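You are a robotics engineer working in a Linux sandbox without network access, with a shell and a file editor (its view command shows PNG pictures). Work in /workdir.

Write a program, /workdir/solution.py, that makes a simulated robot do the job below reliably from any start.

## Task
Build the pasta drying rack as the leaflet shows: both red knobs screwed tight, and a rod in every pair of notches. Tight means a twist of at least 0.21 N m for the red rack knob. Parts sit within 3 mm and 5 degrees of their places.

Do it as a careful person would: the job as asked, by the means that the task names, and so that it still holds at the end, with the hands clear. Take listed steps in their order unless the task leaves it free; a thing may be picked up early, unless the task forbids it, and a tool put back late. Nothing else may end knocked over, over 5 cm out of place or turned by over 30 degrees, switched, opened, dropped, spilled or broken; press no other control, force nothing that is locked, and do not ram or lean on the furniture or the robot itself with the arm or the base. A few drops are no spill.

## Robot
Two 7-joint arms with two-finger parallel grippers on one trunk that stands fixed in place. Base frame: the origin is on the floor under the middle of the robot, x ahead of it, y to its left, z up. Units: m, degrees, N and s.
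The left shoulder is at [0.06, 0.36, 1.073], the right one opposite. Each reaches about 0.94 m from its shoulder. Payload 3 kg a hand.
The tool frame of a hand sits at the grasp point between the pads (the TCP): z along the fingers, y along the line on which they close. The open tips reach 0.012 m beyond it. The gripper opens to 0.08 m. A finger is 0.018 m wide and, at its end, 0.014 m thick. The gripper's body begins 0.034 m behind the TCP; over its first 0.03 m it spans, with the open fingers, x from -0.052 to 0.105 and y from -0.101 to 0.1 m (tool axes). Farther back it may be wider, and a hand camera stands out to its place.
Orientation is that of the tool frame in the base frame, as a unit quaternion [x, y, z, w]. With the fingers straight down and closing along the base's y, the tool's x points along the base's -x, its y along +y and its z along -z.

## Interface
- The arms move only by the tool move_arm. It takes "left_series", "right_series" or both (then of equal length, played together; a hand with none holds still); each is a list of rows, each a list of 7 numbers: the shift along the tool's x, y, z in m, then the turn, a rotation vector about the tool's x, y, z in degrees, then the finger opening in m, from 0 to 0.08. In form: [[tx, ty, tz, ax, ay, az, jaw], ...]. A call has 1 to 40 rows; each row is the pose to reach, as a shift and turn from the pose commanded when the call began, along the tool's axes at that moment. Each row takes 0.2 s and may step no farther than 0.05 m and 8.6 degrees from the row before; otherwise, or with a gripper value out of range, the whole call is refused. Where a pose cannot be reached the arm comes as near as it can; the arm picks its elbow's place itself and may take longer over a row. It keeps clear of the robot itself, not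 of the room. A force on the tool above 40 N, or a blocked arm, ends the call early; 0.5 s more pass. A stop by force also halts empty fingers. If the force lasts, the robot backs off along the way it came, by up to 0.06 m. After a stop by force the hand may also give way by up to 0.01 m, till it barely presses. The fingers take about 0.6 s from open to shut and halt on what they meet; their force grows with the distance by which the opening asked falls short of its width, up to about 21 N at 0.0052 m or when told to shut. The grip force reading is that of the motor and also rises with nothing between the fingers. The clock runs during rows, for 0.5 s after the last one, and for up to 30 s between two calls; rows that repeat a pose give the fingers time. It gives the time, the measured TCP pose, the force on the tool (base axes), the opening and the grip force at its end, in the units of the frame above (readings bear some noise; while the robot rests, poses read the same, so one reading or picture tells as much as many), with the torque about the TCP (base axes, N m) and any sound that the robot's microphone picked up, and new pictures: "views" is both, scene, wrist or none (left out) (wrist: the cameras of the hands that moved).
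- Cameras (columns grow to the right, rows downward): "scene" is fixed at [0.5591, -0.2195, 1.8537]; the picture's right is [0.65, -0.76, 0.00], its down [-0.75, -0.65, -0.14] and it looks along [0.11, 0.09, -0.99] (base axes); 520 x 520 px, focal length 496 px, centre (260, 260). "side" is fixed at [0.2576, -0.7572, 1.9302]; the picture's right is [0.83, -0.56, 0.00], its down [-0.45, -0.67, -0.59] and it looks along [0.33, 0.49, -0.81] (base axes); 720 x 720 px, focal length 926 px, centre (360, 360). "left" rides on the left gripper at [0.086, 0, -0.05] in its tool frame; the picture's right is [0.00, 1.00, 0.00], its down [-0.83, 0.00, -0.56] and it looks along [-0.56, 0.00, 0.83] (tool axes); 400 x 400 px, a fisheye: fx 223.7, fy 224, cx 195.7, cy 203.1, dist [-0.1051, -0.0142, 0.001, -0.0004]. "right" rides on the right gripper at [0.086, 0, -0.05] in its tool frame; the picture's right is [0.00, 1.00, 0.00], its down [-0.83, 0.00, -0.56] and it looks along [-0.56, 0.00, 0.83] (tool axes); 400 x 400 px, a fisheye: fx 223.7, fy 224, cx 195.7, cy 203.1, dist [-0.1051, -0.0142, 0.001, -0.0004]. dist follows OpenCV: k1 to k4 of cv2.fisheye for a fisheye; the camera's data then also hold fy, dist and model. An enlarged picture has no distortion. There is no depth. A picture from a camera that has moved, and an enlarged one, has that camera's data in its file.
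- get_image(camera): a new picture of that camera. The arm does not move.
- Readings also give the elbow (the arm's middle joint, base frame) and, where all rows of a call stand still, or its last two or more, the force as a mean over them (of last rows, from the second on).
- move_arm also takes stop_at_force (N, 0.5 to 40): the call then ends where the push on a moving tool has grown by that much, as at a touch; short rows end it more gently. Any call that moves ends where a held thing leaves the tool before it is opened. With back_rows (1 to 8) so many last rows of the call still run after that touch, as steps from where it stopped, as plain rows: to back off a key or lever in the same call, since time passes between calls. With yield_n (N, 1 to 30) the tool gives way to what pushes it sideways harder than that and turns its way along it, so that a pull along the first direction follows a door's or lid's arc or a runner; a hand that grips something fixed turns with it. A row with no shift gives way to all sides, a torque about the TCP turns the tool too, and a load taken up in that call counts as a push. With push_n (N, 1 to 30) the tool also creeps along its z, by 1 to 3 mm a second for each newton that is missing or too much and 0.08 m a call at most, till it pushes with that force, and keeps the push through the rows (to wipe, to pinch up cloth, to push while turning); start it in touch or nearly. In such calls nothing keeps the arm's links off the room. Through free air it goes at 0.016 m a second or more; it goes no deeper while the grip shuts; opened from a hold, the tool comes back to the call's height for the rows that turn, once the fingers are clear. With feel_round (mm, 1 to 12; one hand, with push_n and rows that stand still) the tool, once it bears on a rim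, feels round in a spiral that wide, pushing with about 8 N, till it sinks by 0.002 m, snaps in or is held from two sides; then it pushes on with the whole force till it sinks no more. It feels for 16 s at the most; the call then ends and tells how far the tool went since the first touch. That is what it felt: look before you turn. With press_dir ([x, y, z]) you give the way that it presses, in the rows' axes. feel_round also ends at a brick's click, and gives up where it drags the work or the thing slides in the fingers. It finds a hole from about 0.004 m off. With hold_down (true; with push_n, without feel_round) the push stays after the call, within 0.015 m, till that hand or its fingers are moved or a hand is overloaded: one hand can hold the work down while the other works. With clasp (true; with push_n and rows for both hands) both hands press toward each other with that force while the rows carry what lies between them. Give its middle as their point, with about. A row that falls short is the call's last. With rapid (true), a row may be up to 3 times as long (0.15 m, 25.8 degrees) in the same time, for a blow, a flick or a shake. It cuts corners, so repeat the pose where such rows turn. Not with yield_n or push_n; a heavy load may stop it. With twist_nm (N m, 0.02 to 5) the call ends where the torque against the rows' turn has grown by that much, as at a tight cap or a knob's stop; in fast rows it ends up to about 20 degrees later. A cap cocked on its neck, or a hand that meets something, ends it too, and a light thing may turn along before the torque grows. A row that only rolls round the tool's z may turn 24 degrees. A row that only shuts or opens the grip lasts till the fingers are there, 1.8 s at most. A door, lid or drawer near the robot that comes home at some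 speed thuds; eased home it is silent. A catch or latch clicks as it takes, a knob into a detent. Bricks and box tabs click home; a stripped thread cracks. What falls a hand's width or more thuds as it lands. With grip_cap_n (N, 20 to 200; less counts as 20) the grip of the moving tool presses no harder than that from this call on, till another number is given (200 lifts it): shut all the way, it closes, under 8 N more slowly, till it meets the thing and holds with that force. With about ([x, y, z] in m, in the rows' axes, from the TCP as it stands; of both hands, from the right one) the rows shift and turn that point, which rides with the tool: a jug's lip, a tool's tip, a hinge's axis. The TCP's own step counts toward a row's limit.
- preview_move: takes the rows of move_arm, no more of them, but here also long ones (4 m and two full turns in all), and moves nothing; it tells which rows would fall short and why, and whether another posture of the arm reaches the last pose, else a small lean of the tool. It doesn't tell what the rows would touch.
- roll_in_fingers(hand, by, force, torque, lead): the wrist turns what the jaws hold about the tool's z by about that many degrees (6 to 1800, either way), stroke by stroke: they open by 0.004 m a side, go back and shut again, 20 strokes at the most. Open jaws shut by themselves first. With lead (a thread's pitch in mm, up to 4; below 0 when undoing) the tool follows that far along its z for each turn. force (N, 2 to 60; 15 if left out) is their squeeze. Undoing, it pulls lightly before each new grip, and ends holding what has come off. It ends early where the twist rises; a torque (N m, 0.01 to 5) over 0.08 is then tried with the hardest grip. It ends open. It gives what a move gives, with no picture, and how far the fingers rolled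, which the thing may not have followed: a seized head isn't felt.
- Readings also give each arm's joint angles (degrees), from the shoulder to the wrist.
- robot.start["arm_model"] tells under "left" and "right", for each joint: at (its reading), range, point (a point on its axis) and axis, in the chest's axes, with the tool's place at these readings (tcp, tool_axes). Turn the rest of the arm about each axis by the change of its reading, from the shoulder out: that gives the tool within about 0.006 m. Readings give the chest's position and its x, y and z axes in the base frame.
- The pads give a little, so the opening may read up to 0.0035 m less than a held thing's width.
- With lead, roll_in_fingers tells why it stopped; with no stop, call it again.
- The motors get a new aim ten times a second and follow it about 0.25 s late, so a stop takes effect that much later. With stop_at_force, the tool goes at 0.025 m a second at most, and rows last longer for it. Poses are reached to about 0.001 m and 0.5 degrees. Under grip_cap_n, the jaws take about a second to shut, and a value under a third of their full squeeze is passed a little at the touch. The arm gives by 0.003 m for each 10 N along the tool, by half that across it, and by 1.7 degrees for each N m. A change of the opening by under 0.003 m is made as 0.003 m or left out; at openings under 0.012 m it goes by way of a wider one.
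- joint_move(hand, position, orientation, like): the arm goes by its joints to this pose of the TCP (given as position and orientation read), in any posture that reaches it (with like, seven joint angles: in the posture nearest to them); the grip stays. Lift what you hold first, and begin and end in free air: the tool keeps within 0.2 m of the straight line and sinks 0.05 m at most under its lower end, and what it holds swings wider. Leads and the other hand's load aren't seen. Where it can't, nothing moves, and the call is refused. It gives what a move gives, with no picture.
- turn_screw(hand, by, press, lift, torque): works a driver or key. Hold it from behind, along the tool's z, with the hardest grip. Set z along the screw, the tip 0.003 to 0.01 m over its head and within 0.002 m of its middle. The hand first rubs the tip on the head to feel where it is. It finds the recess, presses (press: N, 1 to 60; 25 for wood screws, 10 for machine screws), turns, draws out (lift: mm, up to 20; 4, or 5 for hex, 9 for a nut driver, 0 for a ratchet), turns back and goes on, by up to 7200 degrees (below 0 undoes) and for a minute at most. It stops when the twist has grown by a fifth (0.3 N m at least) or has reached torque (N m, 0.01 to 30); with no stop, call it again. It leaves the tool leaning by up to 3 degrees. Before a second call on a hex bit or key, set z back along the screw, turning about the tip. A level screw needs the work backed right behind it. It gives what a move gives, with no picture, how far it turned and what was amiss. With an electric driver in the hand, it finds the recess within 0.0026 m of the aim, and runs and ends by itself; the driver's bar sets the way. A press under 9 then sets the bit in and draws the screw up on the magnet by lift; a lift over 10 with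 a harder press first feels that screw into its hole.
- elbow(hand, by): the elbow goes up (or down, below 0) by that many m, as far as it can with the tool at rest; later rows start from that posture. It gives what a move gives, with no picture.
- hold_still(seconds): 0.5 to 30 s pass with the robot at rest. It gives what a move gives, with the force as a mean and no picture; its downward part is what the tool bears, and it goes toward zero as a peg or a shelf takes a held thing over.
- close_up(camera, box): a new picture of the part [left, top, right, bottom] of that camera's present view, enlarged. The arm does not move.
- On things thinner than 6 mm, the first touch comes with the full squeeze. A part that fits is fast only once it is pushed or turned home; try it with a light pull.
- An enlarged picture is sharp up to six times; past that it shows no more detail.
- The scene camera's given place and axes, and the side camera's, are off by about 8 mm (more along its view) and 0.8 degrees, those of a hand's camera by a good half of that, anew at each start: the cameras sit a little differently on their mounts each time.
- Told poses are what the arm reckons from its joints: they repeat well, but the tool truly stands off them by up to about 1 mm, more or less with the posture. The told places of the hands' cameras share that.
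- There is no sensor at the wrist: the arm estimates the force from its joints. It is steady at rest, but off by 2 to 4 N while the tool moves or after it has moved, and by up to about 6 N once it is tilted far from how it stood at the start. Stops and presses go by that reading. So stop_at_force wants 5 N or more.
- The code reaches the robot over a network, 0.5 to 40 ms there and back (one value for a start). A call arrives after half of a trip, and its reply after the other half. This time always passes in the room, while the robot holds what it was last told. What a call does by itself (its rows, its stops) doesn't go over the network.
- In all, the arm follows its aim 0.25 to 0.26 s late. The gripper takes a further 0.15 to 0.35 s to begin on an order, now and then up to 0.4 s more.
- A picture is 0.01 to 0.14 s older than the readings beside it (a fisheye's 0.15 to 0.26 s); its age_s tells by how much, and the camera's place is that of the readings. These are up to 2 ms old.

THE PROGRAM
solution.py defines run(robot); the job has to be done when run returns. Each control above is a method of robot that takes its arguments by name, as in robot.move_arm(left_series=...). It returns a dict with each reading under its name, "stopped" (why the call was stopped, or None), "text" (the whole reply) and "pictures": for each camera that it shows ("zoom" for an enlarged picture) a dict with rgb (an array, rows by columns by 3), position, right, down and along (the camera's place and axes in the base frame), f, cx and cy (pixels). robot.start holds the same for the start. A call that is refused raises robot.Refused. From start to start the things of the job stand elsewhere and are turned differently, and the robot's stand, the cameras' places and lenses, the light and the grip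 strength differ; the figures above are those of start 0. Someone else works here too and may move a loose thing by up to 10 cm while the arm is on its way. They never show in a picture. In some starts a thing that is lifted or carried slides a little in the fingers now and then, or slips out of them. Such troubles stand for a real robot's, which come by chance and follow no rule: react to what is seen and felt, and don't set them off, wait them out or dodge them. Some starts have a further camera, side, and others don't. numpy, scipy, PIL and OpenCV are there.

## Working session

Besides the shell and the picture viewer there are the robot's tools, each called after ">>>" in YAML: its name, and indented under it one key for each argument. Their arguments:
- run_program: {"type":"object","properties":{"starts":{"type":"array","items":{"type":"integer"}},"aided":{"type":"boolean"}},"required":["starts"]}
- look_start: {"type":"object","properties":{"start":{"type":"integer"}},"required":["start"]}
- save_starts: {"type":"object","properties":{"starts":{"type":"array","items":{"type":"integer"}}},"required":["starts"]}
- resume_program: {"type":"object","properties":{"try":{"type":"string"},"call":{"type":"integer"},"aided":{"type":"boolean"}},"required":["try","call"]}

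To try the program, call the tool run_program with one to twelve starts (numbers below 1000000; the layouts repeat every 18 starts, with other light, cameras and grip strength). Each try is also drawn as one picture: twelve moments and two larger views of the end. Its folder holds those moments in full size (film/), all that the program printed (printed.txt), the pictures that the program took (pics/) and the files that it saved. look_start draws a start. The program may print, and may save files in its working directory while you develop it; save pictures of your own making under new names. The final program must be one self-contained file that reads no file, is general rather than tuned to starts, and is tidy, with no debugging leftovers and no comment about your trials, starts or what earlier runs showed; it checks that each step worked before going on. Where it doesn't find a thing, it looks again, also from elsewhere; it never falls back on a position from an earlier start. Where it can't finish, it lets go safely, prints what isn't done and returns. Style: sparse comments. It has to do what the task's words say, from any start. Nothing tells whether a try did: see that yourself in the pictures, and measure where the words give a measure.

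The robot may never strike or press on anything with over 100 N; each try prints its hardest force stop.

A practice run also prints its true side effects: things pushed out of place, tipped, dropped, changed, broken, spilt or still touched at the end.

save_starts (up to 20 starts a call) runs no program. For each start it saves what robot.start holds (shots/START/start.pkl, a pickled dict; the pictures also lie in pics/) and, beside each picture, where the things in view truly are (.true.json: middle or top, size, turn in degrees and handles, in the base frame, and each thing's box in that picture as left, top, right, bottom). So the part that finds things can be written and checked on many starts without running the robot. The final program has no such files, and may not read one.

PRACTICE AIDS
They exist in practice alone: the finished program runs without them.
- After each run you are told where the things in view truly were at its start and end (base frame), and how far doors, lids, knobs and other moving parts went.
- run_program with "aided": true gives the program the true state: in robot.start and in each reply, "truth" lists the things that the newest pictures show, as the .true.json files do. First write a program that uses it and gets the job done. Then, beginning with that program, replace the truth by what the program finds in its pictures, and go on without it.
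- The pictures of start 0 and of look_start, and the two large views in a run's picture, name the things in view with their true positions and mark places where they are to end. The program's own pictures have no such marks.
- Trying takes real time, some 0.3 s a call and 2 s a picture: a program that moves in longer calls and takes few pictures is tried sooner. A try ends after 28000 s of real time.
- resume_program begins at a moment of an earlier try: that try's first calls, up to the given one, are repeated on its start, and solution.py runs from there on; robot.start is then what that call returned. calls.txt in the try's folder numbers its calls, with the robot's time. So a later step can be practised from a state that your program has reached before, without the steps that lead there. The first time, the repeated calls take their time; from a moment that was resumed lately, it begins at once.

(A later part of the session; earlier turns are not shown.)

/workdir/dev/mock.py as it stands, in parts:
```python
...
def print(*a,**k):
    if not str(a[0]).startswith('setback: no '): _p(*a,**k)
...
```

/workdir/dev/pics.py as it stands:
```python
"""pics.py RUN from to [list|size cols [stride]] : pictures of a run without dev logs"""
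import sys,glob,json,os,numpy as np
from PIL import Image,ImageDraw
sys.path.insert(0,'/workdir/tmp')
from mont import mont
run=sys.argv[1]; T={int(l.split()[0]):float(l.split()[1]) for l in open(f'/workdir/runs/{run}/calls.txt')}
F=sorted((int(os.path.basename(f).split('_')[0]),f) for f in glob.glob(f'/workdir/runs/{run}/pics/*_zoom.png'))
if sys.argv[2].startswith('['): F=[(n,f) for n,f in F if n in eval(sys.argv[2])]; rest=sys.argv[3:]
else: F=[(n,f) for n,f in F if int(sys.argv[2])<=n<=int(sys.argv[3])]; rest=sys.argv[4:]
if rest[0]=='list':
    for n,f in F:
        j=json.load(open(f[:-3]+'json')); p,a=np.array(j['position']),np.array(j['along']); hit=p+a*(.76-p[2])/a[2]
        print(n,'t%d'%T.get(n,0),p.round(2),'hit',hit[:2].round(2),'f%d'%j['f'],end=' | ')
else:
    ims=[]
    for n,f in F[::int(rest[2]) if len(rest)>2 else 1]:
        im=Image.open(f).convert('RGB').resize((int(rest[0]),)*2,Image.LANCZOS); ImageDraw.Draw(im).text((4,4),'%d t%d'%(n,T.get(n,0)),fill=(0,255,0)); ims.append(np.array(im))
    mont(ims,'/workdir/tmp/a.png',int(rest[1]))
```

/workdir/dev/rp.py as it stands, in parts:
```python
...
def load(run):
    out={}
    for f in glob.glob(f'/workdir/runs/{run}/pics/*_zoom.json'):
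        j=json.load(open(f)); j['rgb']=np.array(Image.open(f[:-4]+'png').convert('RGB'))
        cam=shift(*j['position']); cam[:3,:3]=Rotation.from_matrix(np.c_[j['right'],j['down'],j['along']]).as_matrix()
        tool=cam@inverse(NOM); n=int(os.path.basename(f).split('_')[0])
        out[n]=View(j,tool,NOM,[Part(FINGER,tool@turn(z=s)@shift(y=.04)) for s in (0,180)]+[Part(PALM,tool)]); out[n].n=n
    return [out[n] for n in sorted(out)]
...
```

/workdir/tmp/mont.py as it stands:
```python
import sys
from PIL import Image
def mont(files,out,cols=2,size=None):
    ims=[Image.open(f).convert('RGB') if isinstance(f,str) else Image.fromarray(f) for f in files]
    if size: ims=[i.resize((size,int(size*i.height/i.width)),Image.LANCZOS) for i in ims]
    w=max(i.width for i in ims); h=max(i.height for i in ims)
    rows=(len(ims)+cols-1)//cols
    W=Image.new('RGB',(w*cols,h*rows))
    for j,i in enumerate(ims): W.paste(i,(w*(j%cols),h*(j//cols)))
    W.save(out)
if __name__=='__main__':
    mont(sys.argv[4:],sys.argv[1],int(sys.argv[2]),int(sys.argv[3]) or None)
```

```bash
cd /workdir && for r in runs/055_*; do echo $r $(stat -c %y $r/solution.py | cut -c12-19) $(ls -t $r/pics/* | tail -1 | xargs stat -c %y | cut -c12-19) $(stat -c %y $r/film.png | cut -c12-19); done; sed -n 44,54p runs/055_start122/calls.txt; python dev/sweeps.py 055_start122; python dev/sweeps.py 055_start118; python dev/sweeps.py 055_start119; sed -n 1,130p src/e_plan.py
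```

```text
runs/055_start117 04:08:39 00:00:00 00:00:00
runs/055_start118 04:08:39 00:00:00 00:00:00
runs/055_start119 04:08:54 00:00:00 00:00:00
runs/055_start120 04:08:39 00:00:00 00:00:00
runs/055_start122 04:08:38 00:00:00 00:00:00
runs/055_start124 04:08:56 00:00:00 00:00:00
44 77.2 s hold_still
45 77.2 s close_up
46 91.6 s move_arm
47 92.3 s move_arm
48 94.7 s move_arm
49 95.6 s move_arm
50 96.8 s move_arm
51 98.1 s move_arm
52 102.3 s move_arm
53 106.3 s move_arm
54 107.3 s hold_still
055_start122 [(0, 8), (57, 70)]
055_start118 [(0, 8), (440, 446), (699, 712)]
055_start119 [(0, 8), (218, 230), (318, 328), (462, 472), (837, 850)]
# ---------------------------------------------------------------- planning

HOVER = 0.07
OPENING = {UPRIGHT: 0.036, RAIL: 0.036, KNOB: 0.039, ROD: 0.015}
FITTINGS = {UPRIGHT: [turn(z=spin) for spin in range(0, 360, 90)],
            RAIL: [turn(z=spin) for spin in (0, 180)],
            KNOB: [turn(z=spin) for spin in range(0, 360, 15)],
            ROD: [turn(x=flip) @ turn(z=spin) for flip in (0, 180) for spin in np.arange(0, 360, 7.5)]}


def holds(part, middle_only=False):
    """Ways to take a part, as (effort, tool pose)."""
    if part.shape is UPRIGHT:
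        for spin, lean in itertools.product(range(0, 360, 90), (20, 10, 30, 0, 45)):
            hand = hand_pose((-0.006 * (lean > 40), 0, 0.146), 0, lean)
            yield abs(lean - 20) / 20, squared(part).pose @ turn(z=spin) @ hand
        spots = [] if middle_only or part.standing else [0, -0.03, 0.03, -0.055, 0.055]
        for spin, lean, along, rise in itertools.product((0, 180), (0, -15, -30, -42), spots, (0.004, 0.009, 0.014)):
            yield abs(lean) / 25 + 25 * abs(along) + 100 * rise, level(part) @ hand_pose((along, 0, rise), spin, lean)
    elif part.shape is RAIL:
        frame = level(part)
        top = apply(inverse(frame), part.corners)[:, 2].max()
        spots = [0.0] if middle_only else [0.0, -0.043, 0.043, -0.095, 0.095]
        leans, rises = (8, 0, -12, -25, -38), (-0.001, 0.002, 0.005)
        for spin, lean, along, rise in itertools.product((0, 180), leans, spots, rises):
            yield (abs(lean - 8) / 25 + 25 * abs(along) + 200 * (rise + 0.001),
                   frame @ hand_pose((along, 0, top + rise), spin, lean))
    elif part.shape is ROD:
        for spin, lean, along, roll in itertools.product((0, 180), (0, -12), (-0.03, 0, 0.035), np.arange(-3, 4) * 7.5):
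            yield (abs(lean) / 15 + 20 * (along + 0.03) + abs(roll) / 40,
                   level(part) @ turn(z=spin) @ turn(x=roll) @ hand_pose((along, 0, 0.005), 0, lean))
    else:
        step = 90 if 80 < part.tilt < 100 else 180 if 20 < part.tilt < 160 else 15
        yaws = np.arange(0, 360, step) + (heading(part.pose[:3, 2]) if step > 15 else 0)
        leans = [0] if middle_only else [0, 25, -25, -47]
        for yaw, lean, height in itertools.product(yaws, leans, (0.017, 0.021, 0.025, 0.03)):
            point = [*apply(part.pose, (0, 0, 0.013))[:2], part.lowest + height + 0.0005 * bool(lean)]
            hold = hand_pose(point, yaw, lean)
            if height < 0.03 or abs(hold[:3, 1] @ part.pose[:3, 2]) > 0.9 and not lean:
                yield abs(lean) / 100 + 200 * (height - 0.017), hold


def landing(knob):
    """The effort still to come when a knob is let go in this attitude."""
    return knob.tilt / 50 if knob.tilt < 25 else 3 if 75 < knob.tilt < 112 else 6 if knob.tilt > 170 else np.inf


class Bench:
    """The robot and what it knows about the table."""

    def __init__(self, robot):
        self.robot, self.readings = robot, robot.start
        self.arms = self.left, self.right = Arm(self, "left"), Arm(self, "right")
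        self.table = self.base = self.board = self.tray = self.ground = self.brink = None
        self.loose, self.filled, self.snags, self.awkward, self.doubt = [], [], [], [], 0

    def call(self, name, **arguments):
        try:
            reply = getattr(self.robot, name)(**arguments)
        except self.robot.Refused as refusal:
            raise Setback(f"{name} was refused: {refusal}") from None
        if "left_position" in reply:
            self.readings = reply
        return reply

    @property
    def slabs(self):
        return [slab for slab in (self.base, self.board, self.tray) if slab]

    @property
    def rack(self):
        return [place.on(self.base) for place in self.filled]

    def things(self, *without):
        return [thing for thing in self.slabs + self.rack + self.loose if thing not in without]

    def floor(self, x, y):
        """The height of what a thing at (x, y) would lie on."""
        return max((slab.pose[2, 3] for slab in self.slabs if slab.range_of(x, y) < 0), default=self.table)

    def laid(self, part, *without):
        """A level part as it would come to rest on what lies under it: a bar leans if that is uneven."""
        frame = shift(*part.middle) if part.shape is KNOB else level(part)
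        half = apply(inverse(frame), part.corners).max(axis=0) - 0.004 * (part.shape is KNOB)
        under = [apply(inverse(frame) @ thing.pose, thing.shape.cover)
                 for thing in self.things(*without) if not thing.standing]
        under = np.vstack(under + [[(end * half[0], 0, self.table - part.middle[2]) for end in (-1, 1)]])
        under = under[(np.abs(under[:, :2]) <= half[:2]).all(axis=1) & (under[:, 2] < 0.045)]
        pitches = np.zeros(1) if part.shape is KNOB else np.arange(-30, 30.1, 0.5)
        heights = (under[:, 2] + np.outer(np.tan(np.radians(pitches)), under[:, 0])).max(axis=1)
        rise = heights.min() + part.middle[2] - part.lowest
        return Part(part.shape, frame @ shift(z=rise) @ turn(y=pitches[heights.argmin()]) @ inverse(frame) @ part.pose)

    def screens(self, part):
        """What may hide a part; the slabs are sunk a little, to spare the edges that lie on them."""
        sunk = [Part(slab.shape, shift(z=-0.002) @ slab.pose) for slab in self.slabs if slab.shape is not part.shape]
        return sunk + [thing for thing in self.rack + self.loose
                       if thing.shape is not part.shape or np.linalg.norm(thing.middle - part.middle) > 0.012]

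    def room(self, points, things, radii=0.0):
        """The least distance of points from the table and from things, up to 0.025 m."""
        low, high = points.min(axis=0) - np.max(radii) - 0.025, points.max(axis=0) + np.max(radii) + 0.025
        near = [thing for thing in things if (thing.low < high).all() and (thing.high > low).all()]
        gaps = [points[:, 2] - (self.table or 0.0)] + [thing.distance(points, radii + 0.025) for thing in near]
        return min(0.025, (np.min(gaps, axis=0) - radii).min())

    def strain(self, arm, tool, opening, things, between=None):
        """How cramped it is to work at this pose and leave it again; between is the part between the fingers."""
        if slant(tool) > 49 or not arm.reaches(tool, 0.01):
            return np.inf
        poses = [tool, tool @ shift(z=-HOVER / 3), tool @ shift(z=-HOVER), shift(z=0.04) @ tool]
        slack, cost = min(map(arm.slack, poses)), 0.0
        if slack < 0.004:
            return np.inf
        fingers = 2 * len(FINGER_POINTS)
        for pose in poses:
            body = arm.body(pose, opening)
            tips, hand = self.room(body[:fingers], things), self.room(body[fingers:], things, BODY_RADII[fingers:])
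            own = self.room(body[fingers:], [between], BODY_RADII[fingers:]) if between else np.inf
            if tips < 0 or min(hand, own) < 0.002:
                return np.inf
            cost = max(cost, 3 * max(0, 1 - tips / 0.004) ** 2 + 3 * max(0, 1 - min(hand, own + 0.01) / 0.015) ** 2)
        return cost + 2 * max(0, 1 - slack / 0.025) ** 2 + (arm.winding(tool) / 180) ** 4 + self.doubt * RANDOM.random()

    def choose(self, part, options, goals, arms, things=None):
        """The easiest (arm, tool pose at the part, pose to bring it to), or None.

        goals(arm, grasp) lists (effort, pose of the part) by rising effort.
        """
        things, opening = self.things(part) if things is None else things, OPENING[part.shape]
```

```bash
cd /workdir && python dev/pics.py 055_start122 0 125 list; echo; sed -n 76,112p runs/055_start122/calls.txt | tr '\n' ';'; ls runs/055_start122/film; python dev/pics.py 055_start122 "[6,9,12,16,19,22,25,29,32,35,39,42,45]" 380 5
```

```text
8 t15 [ 0.73 -0.55  1.13] hit [ 0.73 -0.55] f240 | 11 t18 [ 0.73 -0.35  1.13] hit [ 0.73 -0.35] f240 | 15 t28 [ 0.73 -0.15  1.13] hit [ 0.73 -0.15] f240 | 21 t33 [0.73 0.02 1.13] hit [0.73 0.02] f240 | 24 t36 [0.73 0.22 1.13] hit [0.73 0.22] f240 | 28 t48 [0.73 0.42 1.13] hit [0.73 0.42] f240 | 31 t53 [0.73 0.62 1.13] hit [0.73 0.62] f240 | 37 t67 [ 0.77 -0.04  1.13] hit [ 0.78 -0.03] f408 | 41 t73 [ 0.84 -0.22  1.07] hit [ 0.75 -0.03] f397 | 44 t77 [ 0.55 -0.14  1.04] hit [ 0.8  -0.02] f398 | 50 t96 [ 0.78 -0.02  1.13] hit [ 0.79 -0.03] f448 | 54 t107 [0.83 0.17 1.07] hit [ 0.73 -0.02] f397 | 57 t110 [0.56 0.09 1.04] hit [ 0.8  -0.04] f538 | 70 t129 [ 0.72 -0.56  1.14] hit [ 0.72 -0.56] f240 | 74 t132 [ 0.73 -0.36  1.14] hit [ 0.73 -0.36] f240 | 77 t145 [ 0.73 -0.16  1.14] hit [ 0.73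 -0.16] f240 | 82 t153 [0.72 0.02 1.12] hit [0.72 0.03] f240 | 86 t164 [0.72 0.21 1.13] hit [0.72 0.21] f240 | 89 t168 [0.72 0.42 1.12] hit [0.72 0.42] f240 | 93 t174 [0.73 0.61 1.13] hit [0.73 0.61] f240 | 98 t183 [0.82 0.03 1.14] hit [0.83 0.04] f407 | 101 t189 [ 0.83 -0.17  1.07] hit [0.73 0.01] f368 | 105 t202 [ 0.59 -0.07  1.04] hit [0.84 0.06] f393 | 110 t217 [0.81 0.05 1.12] hit [0.82 0.04] f474 | 113 t222 [0.84 0.24 1.06] hit [0.76 0.05] f389 | 117 t226 [0.6  0.14 1.05] hit [0.86 0.04] f562 | 125 t237 [0.67 0.33 1.02] hit [0.74 0.29] f339 | 
76 144.3 s move_arm;77 145.3 s hold_still;78 145.3 s close_up;79 149.1 s move_arm;80 150.1 s hold_still;81 150.1 s close_up;82 153.5 s move_arm;83 154.5 s hold_still;84 154.5 s close_up;85 158.9 s move_arm;86 164.1 s move_arm;87 165.1 s hold_still;88 165.2 s close_up;89 168.9 s move_arm;90 169.9 s hold_still;91 169.9 s close_up;92 173.1 s move_arm;93 174.1 s hold_still;94 174.2 s close_up;95 180.3 s move_arm;96 181.1 s move_arm;97 182.9 s move_arm;98 183.9 s move_arm;99 188.6 s move_arm;100 189.6 s hold_still;101 189.6 s close_up;102 195.2 s move_arm;103 196.3 s hold_still;104 196.3 s close_up;105 202.6 s move_arm;106 204.9 s joint_move;107 209.8 s move_arm;108 210.8 s hold_still;109 210.8 s close_up;110 217.5 s move_arm;111 218.5 s hold_still;112 218.5 s close_up;00_0s.png
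01_34s.png
02_73s.png
03_109s.png
04_164s.png
05_234s.png
06_333s.png
07_472s.png
08_676s.png
09_798s.png
10_935s.png
11_1093s.pngTraceback (most recent call last):
  File "/workdir/dev/pics.py", line 18, in <module>
    mont(ims,'/workdir/tmp/a.png',int(rest[1]))
    ~~~~^^^^^^^^^^^^^^^^^^^^^^^^^^^^^^^^^^^^^^^
  File "/workdir/tmp/mont.py", line 6, in mont
    w=max(i.width for i in ims); h=max(i.height for i in ims)
ValueError: max() iterable argument is empty
```

```bash
cd /workdir && python dev/pics.py 055_start122 "[21,37,50,57,82,98,110,117]" 400 4; ls runs/055_start122/pics | head -5; ls runs/055_start122/pics | wc -l
```

```text
000_left.json
000_left.png
000_right.json
000_right.png
000_scene.json
206
```

View /workdir/tmp/a.png

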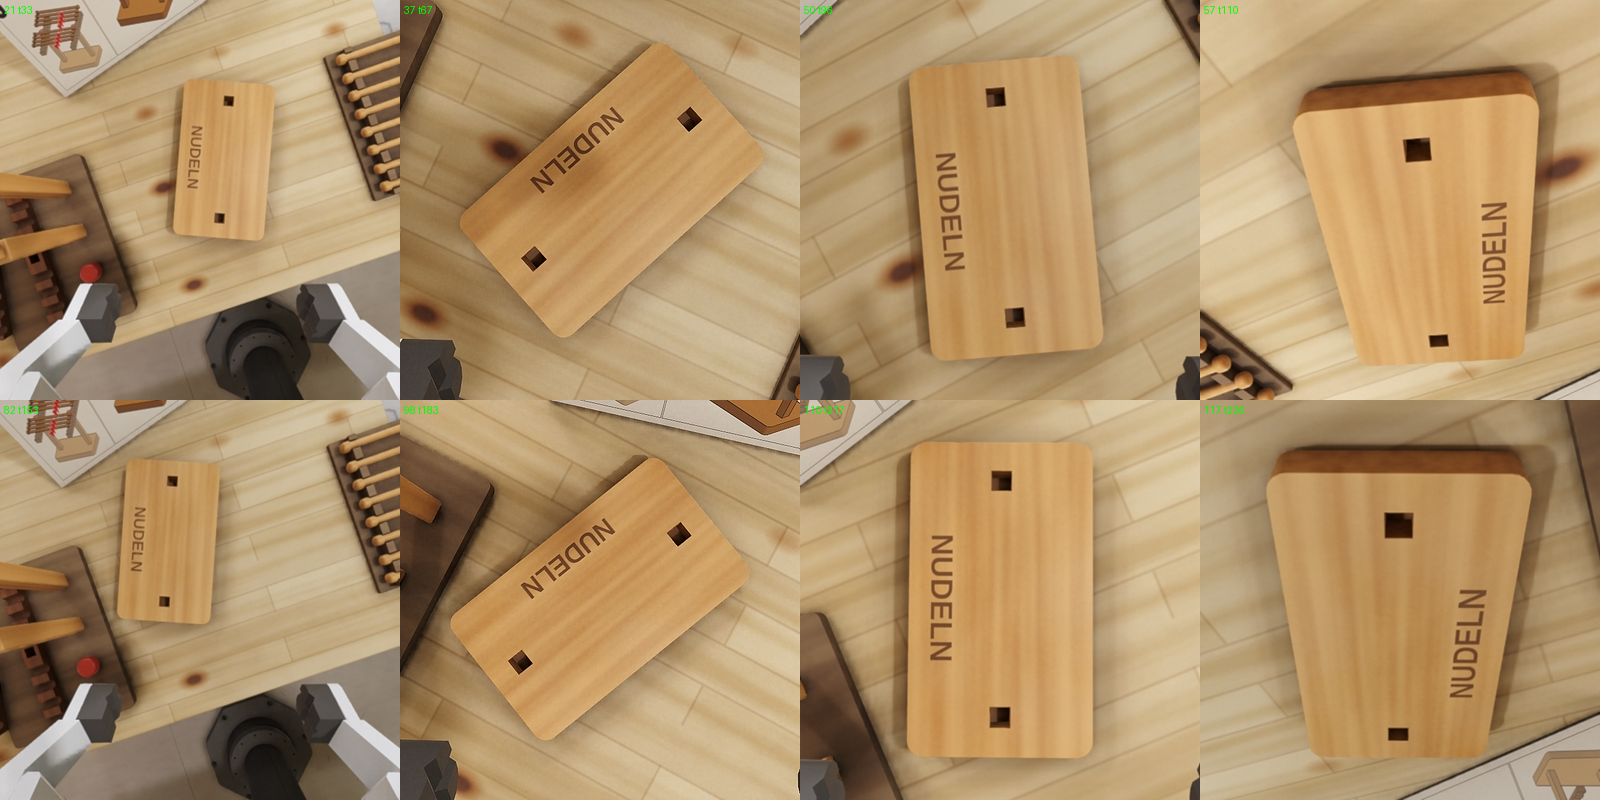

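```bash
cd /workdir && cat runs/055_start119/printed.txt | cut -c1-150; python dev/pics.py 055_start119 190 520 list; echo; echo;  python dev/pics.py 055_start118 380 520 list
```

```text
setback: stopped in row 4 (left hand): the held thing left the tool; the commanded pose is now the measured one
setback: the fingers met something beside the knob
setback: the left hand fell short
setback: the left hand fell short
setback: the left hand fell short
setback: the left hand fell short
setback: stopped in row 4 (right hand): the held thing left the tool; the commanded pose is now the measured one
the rack is built
196 t305 [0.67 0.5  0.88] hit [0.78 0.5 ] f120 | 204 t312 [0.55 0.1  1.02] hit [ 0.65 -0.11] f197 | 205 t316 [0.55 0.1  1.02] hit [ 0.65 -0.11] f682 | 206 t321 [0.55 0.1  1.02] hit [ 0.65 -0.11] f700 | 218 t335 [0.56 0.42 0.89] hit [0.64 0.38] f899 | 230 t356 [ 0.73 -0.56  1.14] hit [ 0.73 -0.55] f240 | 233 t368 [ 0.74 -0.34  1.14] hit [ 0.73 -0.35] f240 | 236 t370 [ 0.73 -0.14  1.13] hit [ 0.73 -0.14] f240 | 241 t376 [0.73 0.02 1.14] hit [0.73 0.02] f240 | 244 t382 [0.73 0.22 1.13] hit [0.73 0.22] f240 | 247 t384 [0.73 0.41 1.14] hit [0.73 0.41] f240 | 250 t388 [0.74 0.63 1.14] hit [0.73 0.63] f240 | 254 t395 [0.7  0.08 1.21] hit [0.71 0.08] f240 | 257 t400 [0.8  0.25 1.15] hit [0.67 0.02] f377 | 260 t403 [0.72 0.47 0.92] hit [0.72 0.37] f1067 | 263 t407 [0.8  0.36 0.96] hit [0.8  0.22] f1149 | 267 t411 [0.63 0.22 1.02] hit [0.8  0.22] f1288 | 270 t414 [0.8  0.19 0.91] hit [0.81 0.21] f1119 | 281 t431 [0.68 0.23 0.88] hit [0.69 0.24] f637 | 290 t445 [0.58 0.27 0.96] hit [0.71 0.27] f1129 | 294 t449 [0.7  0.25 0.91] hit [0.72 0.27] f1102 | 304 t465 [0.67 0.19 0.88] hit [0.68 0.21] f600 | 315 t482 [0.55 0.24 0.96] hit [0.69 0.24] f1136 | 318 t485 [0.58 0.3  0.83] hit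 [0.69 0.24] f938 | 328 t501 [ 0.73 -0.54  1.14] hit [ 0.72 -0.54] f240 | 331 t504 [ 0.74 -0.35  1.14] hit [ 0.74 -0.34] f240 | 334 t506 [ 0.71 -0.17  1.14] hit [ 0.71 -0.17] f240 | 338 t518 [0.72 0.02 1.14] hit [0.72 0.02] f240 | 341 t527 [0.73 0.21 1.14] hit [0.73 0.21] f240 | 344 t530 [0.71 0.4  1.14] hit [0.71 0.4 ] f240 | 348 t534 [0.72 0.62 1.14] hit [0.72 0.62] f240 | 351 t547 [0.7  0.08 1.21] hit [0.7  0.08] f240 | 354 t549 [0.8  0.25 1.15] hit [0.67 0.02] f378 | 357 t552 [0.67 0.46 0.92] hit [0.72 0.37] f939 | 360 t556 [0.7  0.39 0.96] hit [0.69 0.25] f1173 | 364 t569 [0.71 0.27 0.91] hit [0.69 0.24] f1094 | 374 t589 [0.66 0.2  0.89] hit [0.65 0.17] f579 | 381 t598 [0.67 0.36 0.96] hit [0.67 0.23] f1173 | 385 t603 [0.64 0.23 0.91] hit [0.68 0.22] f1056 | 396 t635 [0.68 0.18 0.88] hit [0.68 0.21] f614 | 409 t657 [0.55 0.24 0.96] hit [0.69 0.24] f1218 | 412 t666 [0.7  0.39 0.96] hit [0.7  0.26] f1159 | 416 t675 [0.69 0.22 0.91] hit [0.69 0.25] f1067 | 423 t689 [0.8  0.21 0.88] hit [0.81 0.23] f560 | 433 t702 [0.82 0.21 0.93] hit [0.82 0.26] f1003 | 437 t711 [0.87 0.36 0.9 ] hit [0.82 0.28] f947 | 440 t714 [0.79 0.28 0.9 ] hit [0.82 0.27] f1098 | 462 t748 [0.64 0.31 0.81] hit [0.7  0.25] f606 | 472 t761 [ 0.73 -0.56  1.15] hit [ 0.73 -0.56] f240 | 475 t767 [ 0.72 -0.33  1.15] hit [ 0.71 -0.33] f240 | 478 t772 [ 0.74 -0.14  1.14] hit [ 0.74 -0.14] f240 | 484 t798 [0.71 0.04 1.13] hit [0.71 0.04] f240 | 487 t803 [0.71 0.24 1.13] hit [0.71 0.23] f240 | 490 t816 [0.71 0.4  1.14] hit [0.71 0.4 ] f240 | 493 t821 [0.74 0.65 1.15] hit [0.74 0.65] f240 | 496 t833 [0.71 0.08 1.21] hit [0.7  0.08] f240 | 500 t845 [0.5  0.08 1.15] hit [0.77 0.08] f390 | 503 t850 [0.62 0.37 0.91] hit [0.72 0.37] f1062 | 506 t863 [0.59 0.32 0.96] hit [0.7  0.25] f1230 | 509 t873 [0.72 0.46 0.89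] hit [0.72 0.37] f1047 | 516 t889 [0.8  0.2  1.04] hit [0.77 0.01] f598 | 517 t890 [0.8  0.2  1.04] hit [0.77 0.01] f537 | 

398 t662 [ 0.59 -0.15  1.06] hit [ 0.76 -0.03] f631 | 401 t670 [0.67 0.57 0.88] hit [0.74 0.53] f888 | 412 t686 [0.65 0.16 1.04] hit [ 0.73 -0.01] f521 | 413 t688 [0.65 0.16 1.04] hit [ 0.73 -0.01] f517 | 440 t734 [0.61 0.04 1.06] hit [0.79 0.13] f629 | 446 t757 [ 0.73 -0.54  1.13] hit [ 0.73 -0.54] f240 | 449 t762 [ 0.73 -0.35  1.13] hit [ 0.73 -0.35] f240 | 452 t769 [ 0.72 -0.15  1.13] hit [ 0.72 -0.15] f240 | 457 t774 [0.73 0.01 1.13] hit [0.73 0.01] f240 | 460 t777 [0.74 0.21 1.13] hit [0.74 0.21] f240 | 463 t786 [0.73 0.43 1.13] hit [0.73 0.43] f240 | 466 t796 [0.73 0.63 1.13] hit [0.73 0.63] f240 | 469 t801 [ 0.68 -0.01  1.2 ] hit [ 0.68 -0.01] f240 | 472 t805 [0.78 0.16 1.15] hit [ 0.65 -0.07] f394 | 475 t807 [0.6  0.09 1.06] hit [0.8  0.06] f609 | 
```

```bash
cd /workdir && sed -n 130,300p src/e_plan.py
```

```text
        things, opening = self.things(part) if things is None else things, OPENING[part.shape]
        picks = [(effort + 3 * rank + self.strain(arm, hold, opening, things, part), arm, hold)
                 for effort, hold in options for rank, arm in enumerate(arms)
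                 if not any(apart(hold, snag) < 0.015 and abs(hold[:3, 1] @ snag[:3, 1]) > 0.95 for snag in self.snags)]
        best, choice, known = np.inf, None, {}
        for cost, arm, hold in sorted(picks, key=lambda pick: pick[0]):
            if cost >= best:
                break
            grasp = inverse(hold) @ squared(part).pose
            for effort, pose in goals(arm, grasp):
                if cost + effort >= best:
                    break
                tool = pose @ inverse(grasp)
                key = arm.side, (tool.round(3) + 0.0).tobytes()
                if key not in known:
                    known[key] = self.strain(arm, tool, opening, things, Part(part.shape, pose))
                if cost + effort + known[key] < best:
                    best, choice = cost + effort + known[key], (arm, hold, pose)
        return choice

    def usual(self, shape):
        return self.right if shape is ROD else self.left

    def arms_for(self, part):
        return sorted(self.arms, key=lambda arm: np.linalg.norm(part.middle - arm.shoulder))

    def ease(self, part, things):
        """The effort to take a part in the way that mounting needs."""
        return min(effort + self.strain(self.usual(part.shape), hold, OPENING[part.shape], things, part)
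                   for effort, hold in holds(part, middle_only=True))

    def blockers(self, parts):
        """Loose things without which one of these parts could be taken."""
        for part in parts:
            if self.ease(part, self.things(part)) == np.inf:
                yield from [other for other in self.loose if other is not part and other.gap([part]) < 0.15
                            and self.ease(part, self.things(part, other)) < np.inf]

    def plan_mounting(self, part, place):
        seat = place.on(self.base).pose
        drops = {0.001: 0.2, 0.003: 0.6, 0.005: 1, 0.012: 12, 0.015: 14} if part.shape is ROD else {0.0: 0}

        def goals(arm, grasp):
            poses = [(slant(seat @ fitting @ inverse(grasp)), seat @ fitting) for fitting in FITTINGS[part.shape]]
            return sorted((((tilt / 45) ** 2 + drops[drop], shift(z=drop) @ pose)
                           for tilt, pose in poses for drop in drops if tilt < 49), key=lambda goal: goal[0])

        return self.choose(part, holds(part, middle_only=True), goals, self.arms_for(part))

    def plan_tip(self, rail, things):
        """The arm, the fingers' way and where a rail that lies on its side will be once it is tipped over, or None."""
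        height = 2 * RAIL.high[1]
        pivot = flat(*rail.middle[:2], self.table, heading(rail.pose[:3, 2])) @ shift(x=-RAIL_Z / 2)
        fallen, rolled = (resting(RAIL, rail.pose, *apply(pivot, (-way, 0, 0))[:2], self.table)
                          for way in (height / 2, height))
        if (rail.lowest > self.table + 0.005 or read_plan(self.ground, rolled.middle[None])[0] < 0.025
                or rolled.gap(things) < 0.006):
            return None
        edge = [apply(turn(y=-angle), (RAIL_Z, 0, height)) + (0.009, 0, 0.006) for angle in range(0, 65, 5)]
        ways = [[pivot @ hand_pose(point, yaw) for point in [edge[0] + (0.007, 0, 0), *edge]] for yaw in (0, 180)]
        options = [(max(self.strain(arm, pose, 0.016, things, rail) for pose in (poses[0], poses[-1])), arm, poses)
                   for arm in self.arms for poses in ways]
        strain, arm, poses = min(options, key=lambda option: option[0])
        return (arm, poses, fallen.pose) if strain < np.inf else None

    def plan_slide(self, part):
        """The arm, its pose on a part's top and the step that gives the part more room or brings it nearer; or None."""
        things, floor = self.things(part), self.floor(*part.middle[:2])
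        beside = [Part(PEGS, thing.pose) if thing is self.board and floor == thing.pose[2, 3] else thing
                  for thing in things if thing.high[2] > part.lowest + 0.003]
        shoulder, frame = self.arms_for(part)[0].shoulder, shift(*part.middle) if part.shape is KNOB else level(part)
        top = apply(inverse(frame) @ part.pose, part.shape.points)[:, 2].max()

        def merit(step):
            way = [Part(part.shape, shift(*share * step) @ part.pose) for share in (0, 0.33, 0.67, 1)]
            gaps, far = [one.gap(beside) for one in way], np.linalg.norm((way[-1].middle - shoulder)[:2]) - 0.74
            inside = read_plan(self.brink, way[-1].corners).min()
            blocked = min(gaps) < min(0.003, gaps[0] - 0.001)
            if blocked or inside < 0 or self.floor(*(part.middle + 1.3 * step)[:2]) != floor:
                return -1
            return min(gaps[-1], 0.035) - max(far, 0) + 0.5 * min(inside, 0.05) - 0.05 * np.linalg.norm(step)

        step = max(np.vstack([ring(length, 0) for length in (0.015, 0.03, 0.06)]), key=merit)
        if part.standing or part.middle[2] > floor + 0.04 or merit(step) < merit(0 * step) + 0.004:
            return None
        options, spots = [], (0,) if part.shape is KNOB else (0, -0.06, 0.06)
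        for arm, along, spin, lean in itertools.product(self.arms, spots, range(0, 360, 30), (0, -8, 8, -16, -28, -40)):
            tips = hand_pose(apply(frame, (along, 0, top)), heading(level(part)[:3, 0]) + spin, lean)
            tool = tips @ shift(-0.009 * np.sign(lean), 0, -0.012)
            strain = max(self.strain(arm, pose, 0, things, part) for pose in (tool, shift(*step) @ tool))
            options.append((strain + abs(lean) / 8 + 50 * abs(along) + 0.5 * bool(spin % 90), arm, tool))
        effort, arm, tool = min(options, key=lambda option: option[0])
        return (arm, tool, step) if effort < np.inf else None

    def handy(self, part, things):
        """Whether a part would lie clear of things, and so that the next step can be done with it."""
        if (read_plan(self.ground, apply(part.pose, part.shape.cover)).min() < (0.04 if part.shape is ROD else 0.015)
                or part.gap(things) < (0.035 if part.shape is RAIL else 0.02)
                or any(apart(part.pose, old) < 0.03 and part.pose[:3, 2] @ old[:3, 2] > 0.9 for old in self.awkward)):
            return False
        if part.shape is RAIL and 40 < part.tilt < 135:
            return bool(self.plan_tip(part, things))
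        return part.shape in (KNOB, ROD) or self.ease(part, things) < 3.5

    def free_spots(self, arm, part, things):
        """Bare spots on the table as (effort, x, y), well away from the rack and handy for the part's usual arm."""
        spots = GRID[::12, ::12][self.ground[::12, ::12] > 0.035]
        points = np.c_[spots, np.full(len(spots), self.table + 0.008)]
        free = np.min([thing.distance(points) for thing in things] + [read_plan(self.ground, points)], axis=0)
        ranges = [np.linalg.norm(spots - one.shoulder[:2], axis=1) for one in (arm, self.usual(part.shape))]
        effort = (25 * (0.075 - free).clip(0) + 10 * (np.abs(ranges[1] - 0.67) - 0.04).clip(0)
                  + 6 * (0.16 - read_plan(self.brink, points)).clip(0)
                  + 5 * (0.35 - np.linalg.norm(spots - self.base.middle[:2], axis=1)).clip(0))
        order = [i for i in np.argsort(effort) if free[i] > 0.035 and ranges[0][i] < 0.8]
        return [(effort[i], *spots[i]) for i in order[:30]]

    def set_downs(self, arm, held, grasp, spots, things, known):
        """Ways to set a part down on these spots, as (effort, pose) by rising effort; a knob may be turned over."""
        shape, tool, attitudes = held.shape, held.pose @ inverse(grasp), []
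        for change in (0, -25, 25, -47, 47, -72, 72) if shape is KNOB else (0,):
            hand = tool @ turn(y=change) if shape is KNOB else evened(tool @ grasp) @ tool
            part = Part(shape, hand @ grasp)
            effort = landing(part) if shape is KNOB else 0
            if slant(hand) < 49 and effort < np.inf:
                sunk = part.lowest - arm.body(hand, OPENING[shape])[:, 2].min()
                for pose in (turn(z=yaw) @ part.pose for yaw in range(0, 360, 20)):
                    facing_away = 1 + pose[0, 2] if shape in (KNOB, UPRIGHT) and part.tilt > 45 else 0
                    attitudes.append((effort + facing_away, pose, max(0, sunk + 0.002)))
        for (effort, attitude, rise), (extra, x, y) in sorted(itertools.product(attitudes, spots),
                                                              key=lambda pair: pair[0][0] + pair[1][0]):
            key = x, y, (attitude[:3, :3].round(2) + 0.0).tobytes()
            if key not in known:
                part = resting(shape, attitude, x, y, self.table)
                known[key] = part if self.handy(part, things) else None
            if known[key] and arm.reaches(known[key].pose @ inverse(grasp), 0.02):
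                yield effort + extra, shift(z=rise) @ known[key].pose

    def plan_set_down(self, part):
        things = self.things(part) + [place.on(self.base) for place in PLACES if place not in self.filled]
        spots, known = {arm: self.free_spots(arm, part, things) for arm in self.arms}, {}

        def goals(arm, grasp):
            return self.set_downs(arm, squared(part), grasp, spots[arm], things, known)

        return self.choose(part, holds(part), goals, self.arms_for(part))

    def plan_roll(self, rail):
        """Like choose, for resting an upturned rail so far over a slab's edge that it rolls off onto its side."""
        ledges = []
        for slab, side, along in itertools.product((self.base, self.board), range(4), (0, -0.04, 0.04)):
            edge = slab.pose @ turn(z=90 * side) @ shift(slab.shape.high[side % 2], along)
            above, below = (Part(RAIL, edge @ flat(x, 0, z, 90)) for x, z in [(0, 0), (0.035, slab.shape.low[2])])
            others = self.things(rail, slab)
            free = min(read_plan(self.ground, below.corners).min() - 0.01, below.gap(others), 0.06)
            if min(free, above.gap(others)) > 0.015:
                poses = [edge @ turn(y=24) @ flat(0.004, 0, RAIL_Z, yaw) @ turn(x=180) for yaw in (90, -90)]
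                ledges += [(abs(along) + 30 * (0.06 - free), pose) for pose in poses]
        ledges.sort(key=lambda ledge: ledge[0])
        return self.choose(rail, holds(rail), lambda arm, grasp: ledges, self.arms_for(rail))

    def plan_tow(self):
        """The arm, the upright that it grips, its pose there and the base's poses on the way; or None."""
        planner, base, others = TowPlanner(self), self.base.pose, self.slabs[1:] + self.loose
        bare = [place for place in self.filled if place.shape is UPRIGHT and place.beside(RAIL) not in self.filled]
        tows = sorted((tow for place in bare for tow in planner.ways(place)), key=lambda tow: tow[0])
        for _, place, run, first, length, last in tows[:120]:
            upright = place.on(self.base)
            things = [thing for thing in self.things() if apart(thing.pose, upright.pose) > 0.001]
            steps = [base @ turn(z=first * one) @ shift(*run * length * two) @ turn(z=last * three)
                     for share in np.linspace(0.25, 3, 12) for one, two, three in [(share - np.arange(3)).clip(0, 1)]]
            # Only a pull along the fingers' closing line does not tip the base.
```

```bash
cd /workdir && sed -n 300,385p src/e_plan.py; awk '$2>725 && $2<790' runs/055_start119/calls.txt | tr '\n' ';'; python dev/pics.py 055_start119 "[409,412,416,433,437,440,462,506]" 400 4
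```

```text
            # Only a pull along the fingers' closing line does not tip the base.
            options = [(effort + rank + self.strain(arm, hold, OPENING[UPRIGHT], things, upright), arm, hold)
                       for effort, hold in holds(upright) if abs(hold[:3, 1] @ base[:3, :3] @ run) > 0.9
                       for rank, arm in enumerate(self.arms)]
            for strain, arm, hold in sorted(options, key=lambda option: option[0]):
                tools = [hold] + [step @ inverse(base) @ hold for step in steps]
                if (strain < 6 and np.abs(np.diff([arm.winding(tool) for tool in tools])).max() < 90
                        and all(self.strain(arm, tool, OPENING[UPRIGHT], others) < 4.5 for tool in tools[::-1])):
                    return arm, upright, hold, steps
        return None

    def headroom(self, arm, tool, things, sway=0.0):
        """The room round the hand and its load, which may swing in the fingers by sway radians."""
        room = self.room(arm.body(tool, arm.opening or arm.gap), things, BODY_RADII)
        if arm.load:
            points = apply(arm.grasp, arm.load.cover)
            room = min(room, self.room(apply(tool, points), things, sway * np.linalg.norm(points, axis=1)))
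        return room

    def hazard(self, poses):
        """How high and near the table's edge a way leads, and whether it stays over the table."""
        points = np.vstack([np.linspace(one, other, 1 + int(np.linalg.norm(other - one) / 0.01), endpoint=False)
                            for one, other in itertools.pairwise(np.array(poses)[:, :3, 3])])
        inside = read_plan(self.brink, points)
        return ((0.1 + 0.5 * (points[:, 2] - self.table) - inside).clip(0).mean(),
                inside.min() > min(0.07, inside[0], inside[-1]) - 0.01)

    def ways(self, arm, start, goal):
        """Ways from start to goal as (effort, whether a load stays over the table, poses)."""
        low, high = sorted((start, goal), key=lambda pose: pose[2, 3])
        inwards, level_runs = [0, 0.08, 0.2], [(0, shift()), (0.24, shift(y=0.06)), (0.24, shift(y=-0.06))]
        if arm.load:
            inwards += [-0.05, -0.1]
            level_runs += [(0.02, shift(*share * (high - low)[:2, 3] + (out, 0)))
                           for share, out in [(0.3, 0), (0.55, 0), (0.2, 0.06)]]
        for rise, inward, (extra, run) in itertools.product(np.arange(0, 0.43, 0.035), inwards, level_runs):
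            one, other = (run @ pose if pose[2, 3] == low[2, 3] else pose for pose in (start, goal))
            first, last = (shift(z=max(0, low[2, 3] + rise - pose[2, 3])) @ pose for pose in (one, other))
            vias = [arm.drawn_in(first), arm.drawn_in(first, inward), arm.drawn_in(last, inward), arm.drawn_in(last)]
            poses = [start, one, *vias, other, goal] if rise or inward or extra else [start, goal]
            hazard, over_table = self.hazard(poses) if arm.load else (0, True)
            poses = [pose for before, pose in itertools.pairwise(poses) if not np.allclose(before, pose)] or [goal]
            yield rise + abs(inward) + extra + 5 * hazard, over_table, poses

    def route(self, arm, goal):
        """Poses that lead to goal over or round whatever is in the way; a load keeps away from the table's edge."""
        start, things = arm.tool, self.things()
        ways = sorted(self.ways(arm, start, goal), key=lambda way: way[0])
        for margin, anywhere in (0.02, False), (0.008, False), (0.008, True), (0.003, True):
            ends = [(pose, self.headroom(arm, pose, things, 7 * margin) - 0.002) for pose in (start, goal)]

            def passable(row):
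                wanted = min(margin, *(room + 0.15 * np.hypot(*(row - pose)[:2, 3]) for pose, room in ends))
                return (arm.slack(row) > min(0.003, arm.slack(start))
                        and self.headroom(arm, row, things, 7 * margin) > wanted)

            for _, over_table, poses in ways:
                if over_table or anywhere:
                    rows = arm.path([start, *poses], 0.015, 6)
                    if all(passable(rows[i]) for i in RANDOM.permutation(len(rows))):
                        return poses
        raise Setback(f"no clear way for the {arm.side} hand")

    def travel(self, arm, goal):
        """Goes to goal, with the other hand parked."""
        for other in self.arms:
            if other is not arm and apart(other.tool, other.home) > 0.02:
                other.move(*self.route(other, other.home), step=0.04)
        if abs(arm.reading("joint angles")[2]) > 50 and not arm.load:
            arm.move(*self.route(arm, arm.home), step=0.04)
            arm.unwind()
        arm.move(*self.route(arm, goal), step=0.04)

    def viewpoint(self, arm, part, distance, leans=(0, -17, -34), earlier=()):
        """A tool pose from which the camera has a good view of a part, unlike the earlier views."""
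        things, now = self.things(part), arm.coordinates(arm.tool)
        points = apply(part.pose, part.shape.points[::max(1, len(part.shape.points) // 40)])
        best, choice = np.inf, None
        for more, (rank, lean), yaw in itertools.product((0, 0.07, 0.14), enumerate(leans), range(0, 360, 30)):
            tool = arm.vantage(part.middle, distance + more, yaw, lean)
            cost = 0.4 * rank + 10 * more + abs(arm.coordinates(tool)[6] - now[6]) / 250 + self.doubt * RANDOM.random()
            eye = (tool @ arm.mount)[:3, 3]
            for view in earlier:
                swing = np.cross(unit(view.eye - part.middle), unit(eye - part.middle))
                swing = np.linalg.norm(swing) if part.shape is KNOB else abs(swing @ level(part)[:3, 0])
                cost += 8 * max(0, 0.55 - swing)
450 730.9 s move_arm;451 731.9 s hold_still;452 731.9 s close_up;453 738.5 s move_arm;454 739.5 s hold_still;455 739.5 s close_up;456 741.3 s move_arm;457 742.3 s hold_still;458 742.4 s close_up;459 745.5 s move_arm;460 746.5 s hold_still;461 746.6 s close_up;462 748.0 s move_arm;463 749.7 s move_arm;464 750.8 s move_arm;465 752.2 s move_arm;466 756.5 s move_arm;467 757.5 s hold_still;468 757.5 s close_up;469 757.7 s close_up;470 759.0 s move_arm;471 759.9 s move_arm;472 761.2 s move_arm;473 762.3 s move_arm;474 765.6 s move_arm;475 767.2 s move_arm;476 770.3 s move_arm;477 771.0 s move_arm;478 772.1 s move_arm;479 783.1 s move_arm;480 784.5 s move_arm;481 787.6 s move_arm;482 788.4 s move_arm;483 789.5 s move_arm;
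```

View /workdir/tmp/a.png

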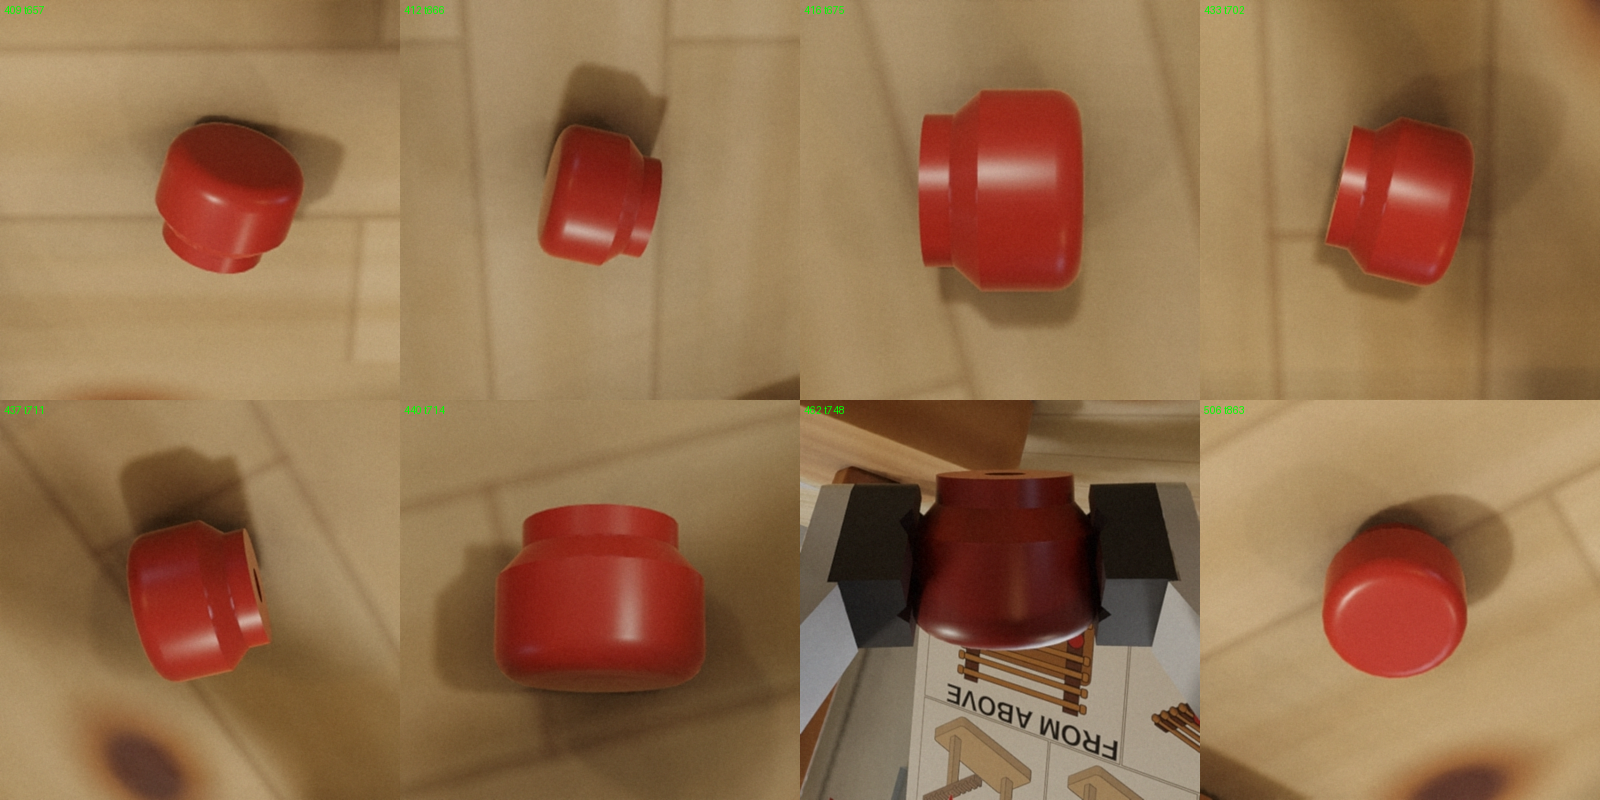

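```bash
cd /workdir && python dev/pics.py 055_start118 520 560 list; python dev/pics.py 055_start118 "[398,413,440,475]" 500 4; python - <<'EOF'
import json
print(json.load(open('/workdir/runs/055_start118/pics/440_zoom.json')))
EOF
ls runs/055_start118/pics | sed -n '/47[0-9]_/,/56[0-9]_/p' | grep png | tr '\n' ' '
```

```text
{'position': [0.6135, 0.036, 1.0576], 'right': [-0.4796, 0.8775, 0.0049], 'down': [0.7295, 0.3955, 0.5581], 'along': [0.4878, 0.2712, -0.8298], 'f': 629.5, 'cx': 181.7, 'cy': 208.1, 'age_s': 0.158}
472_zoom.png 475_zoom.png 
```

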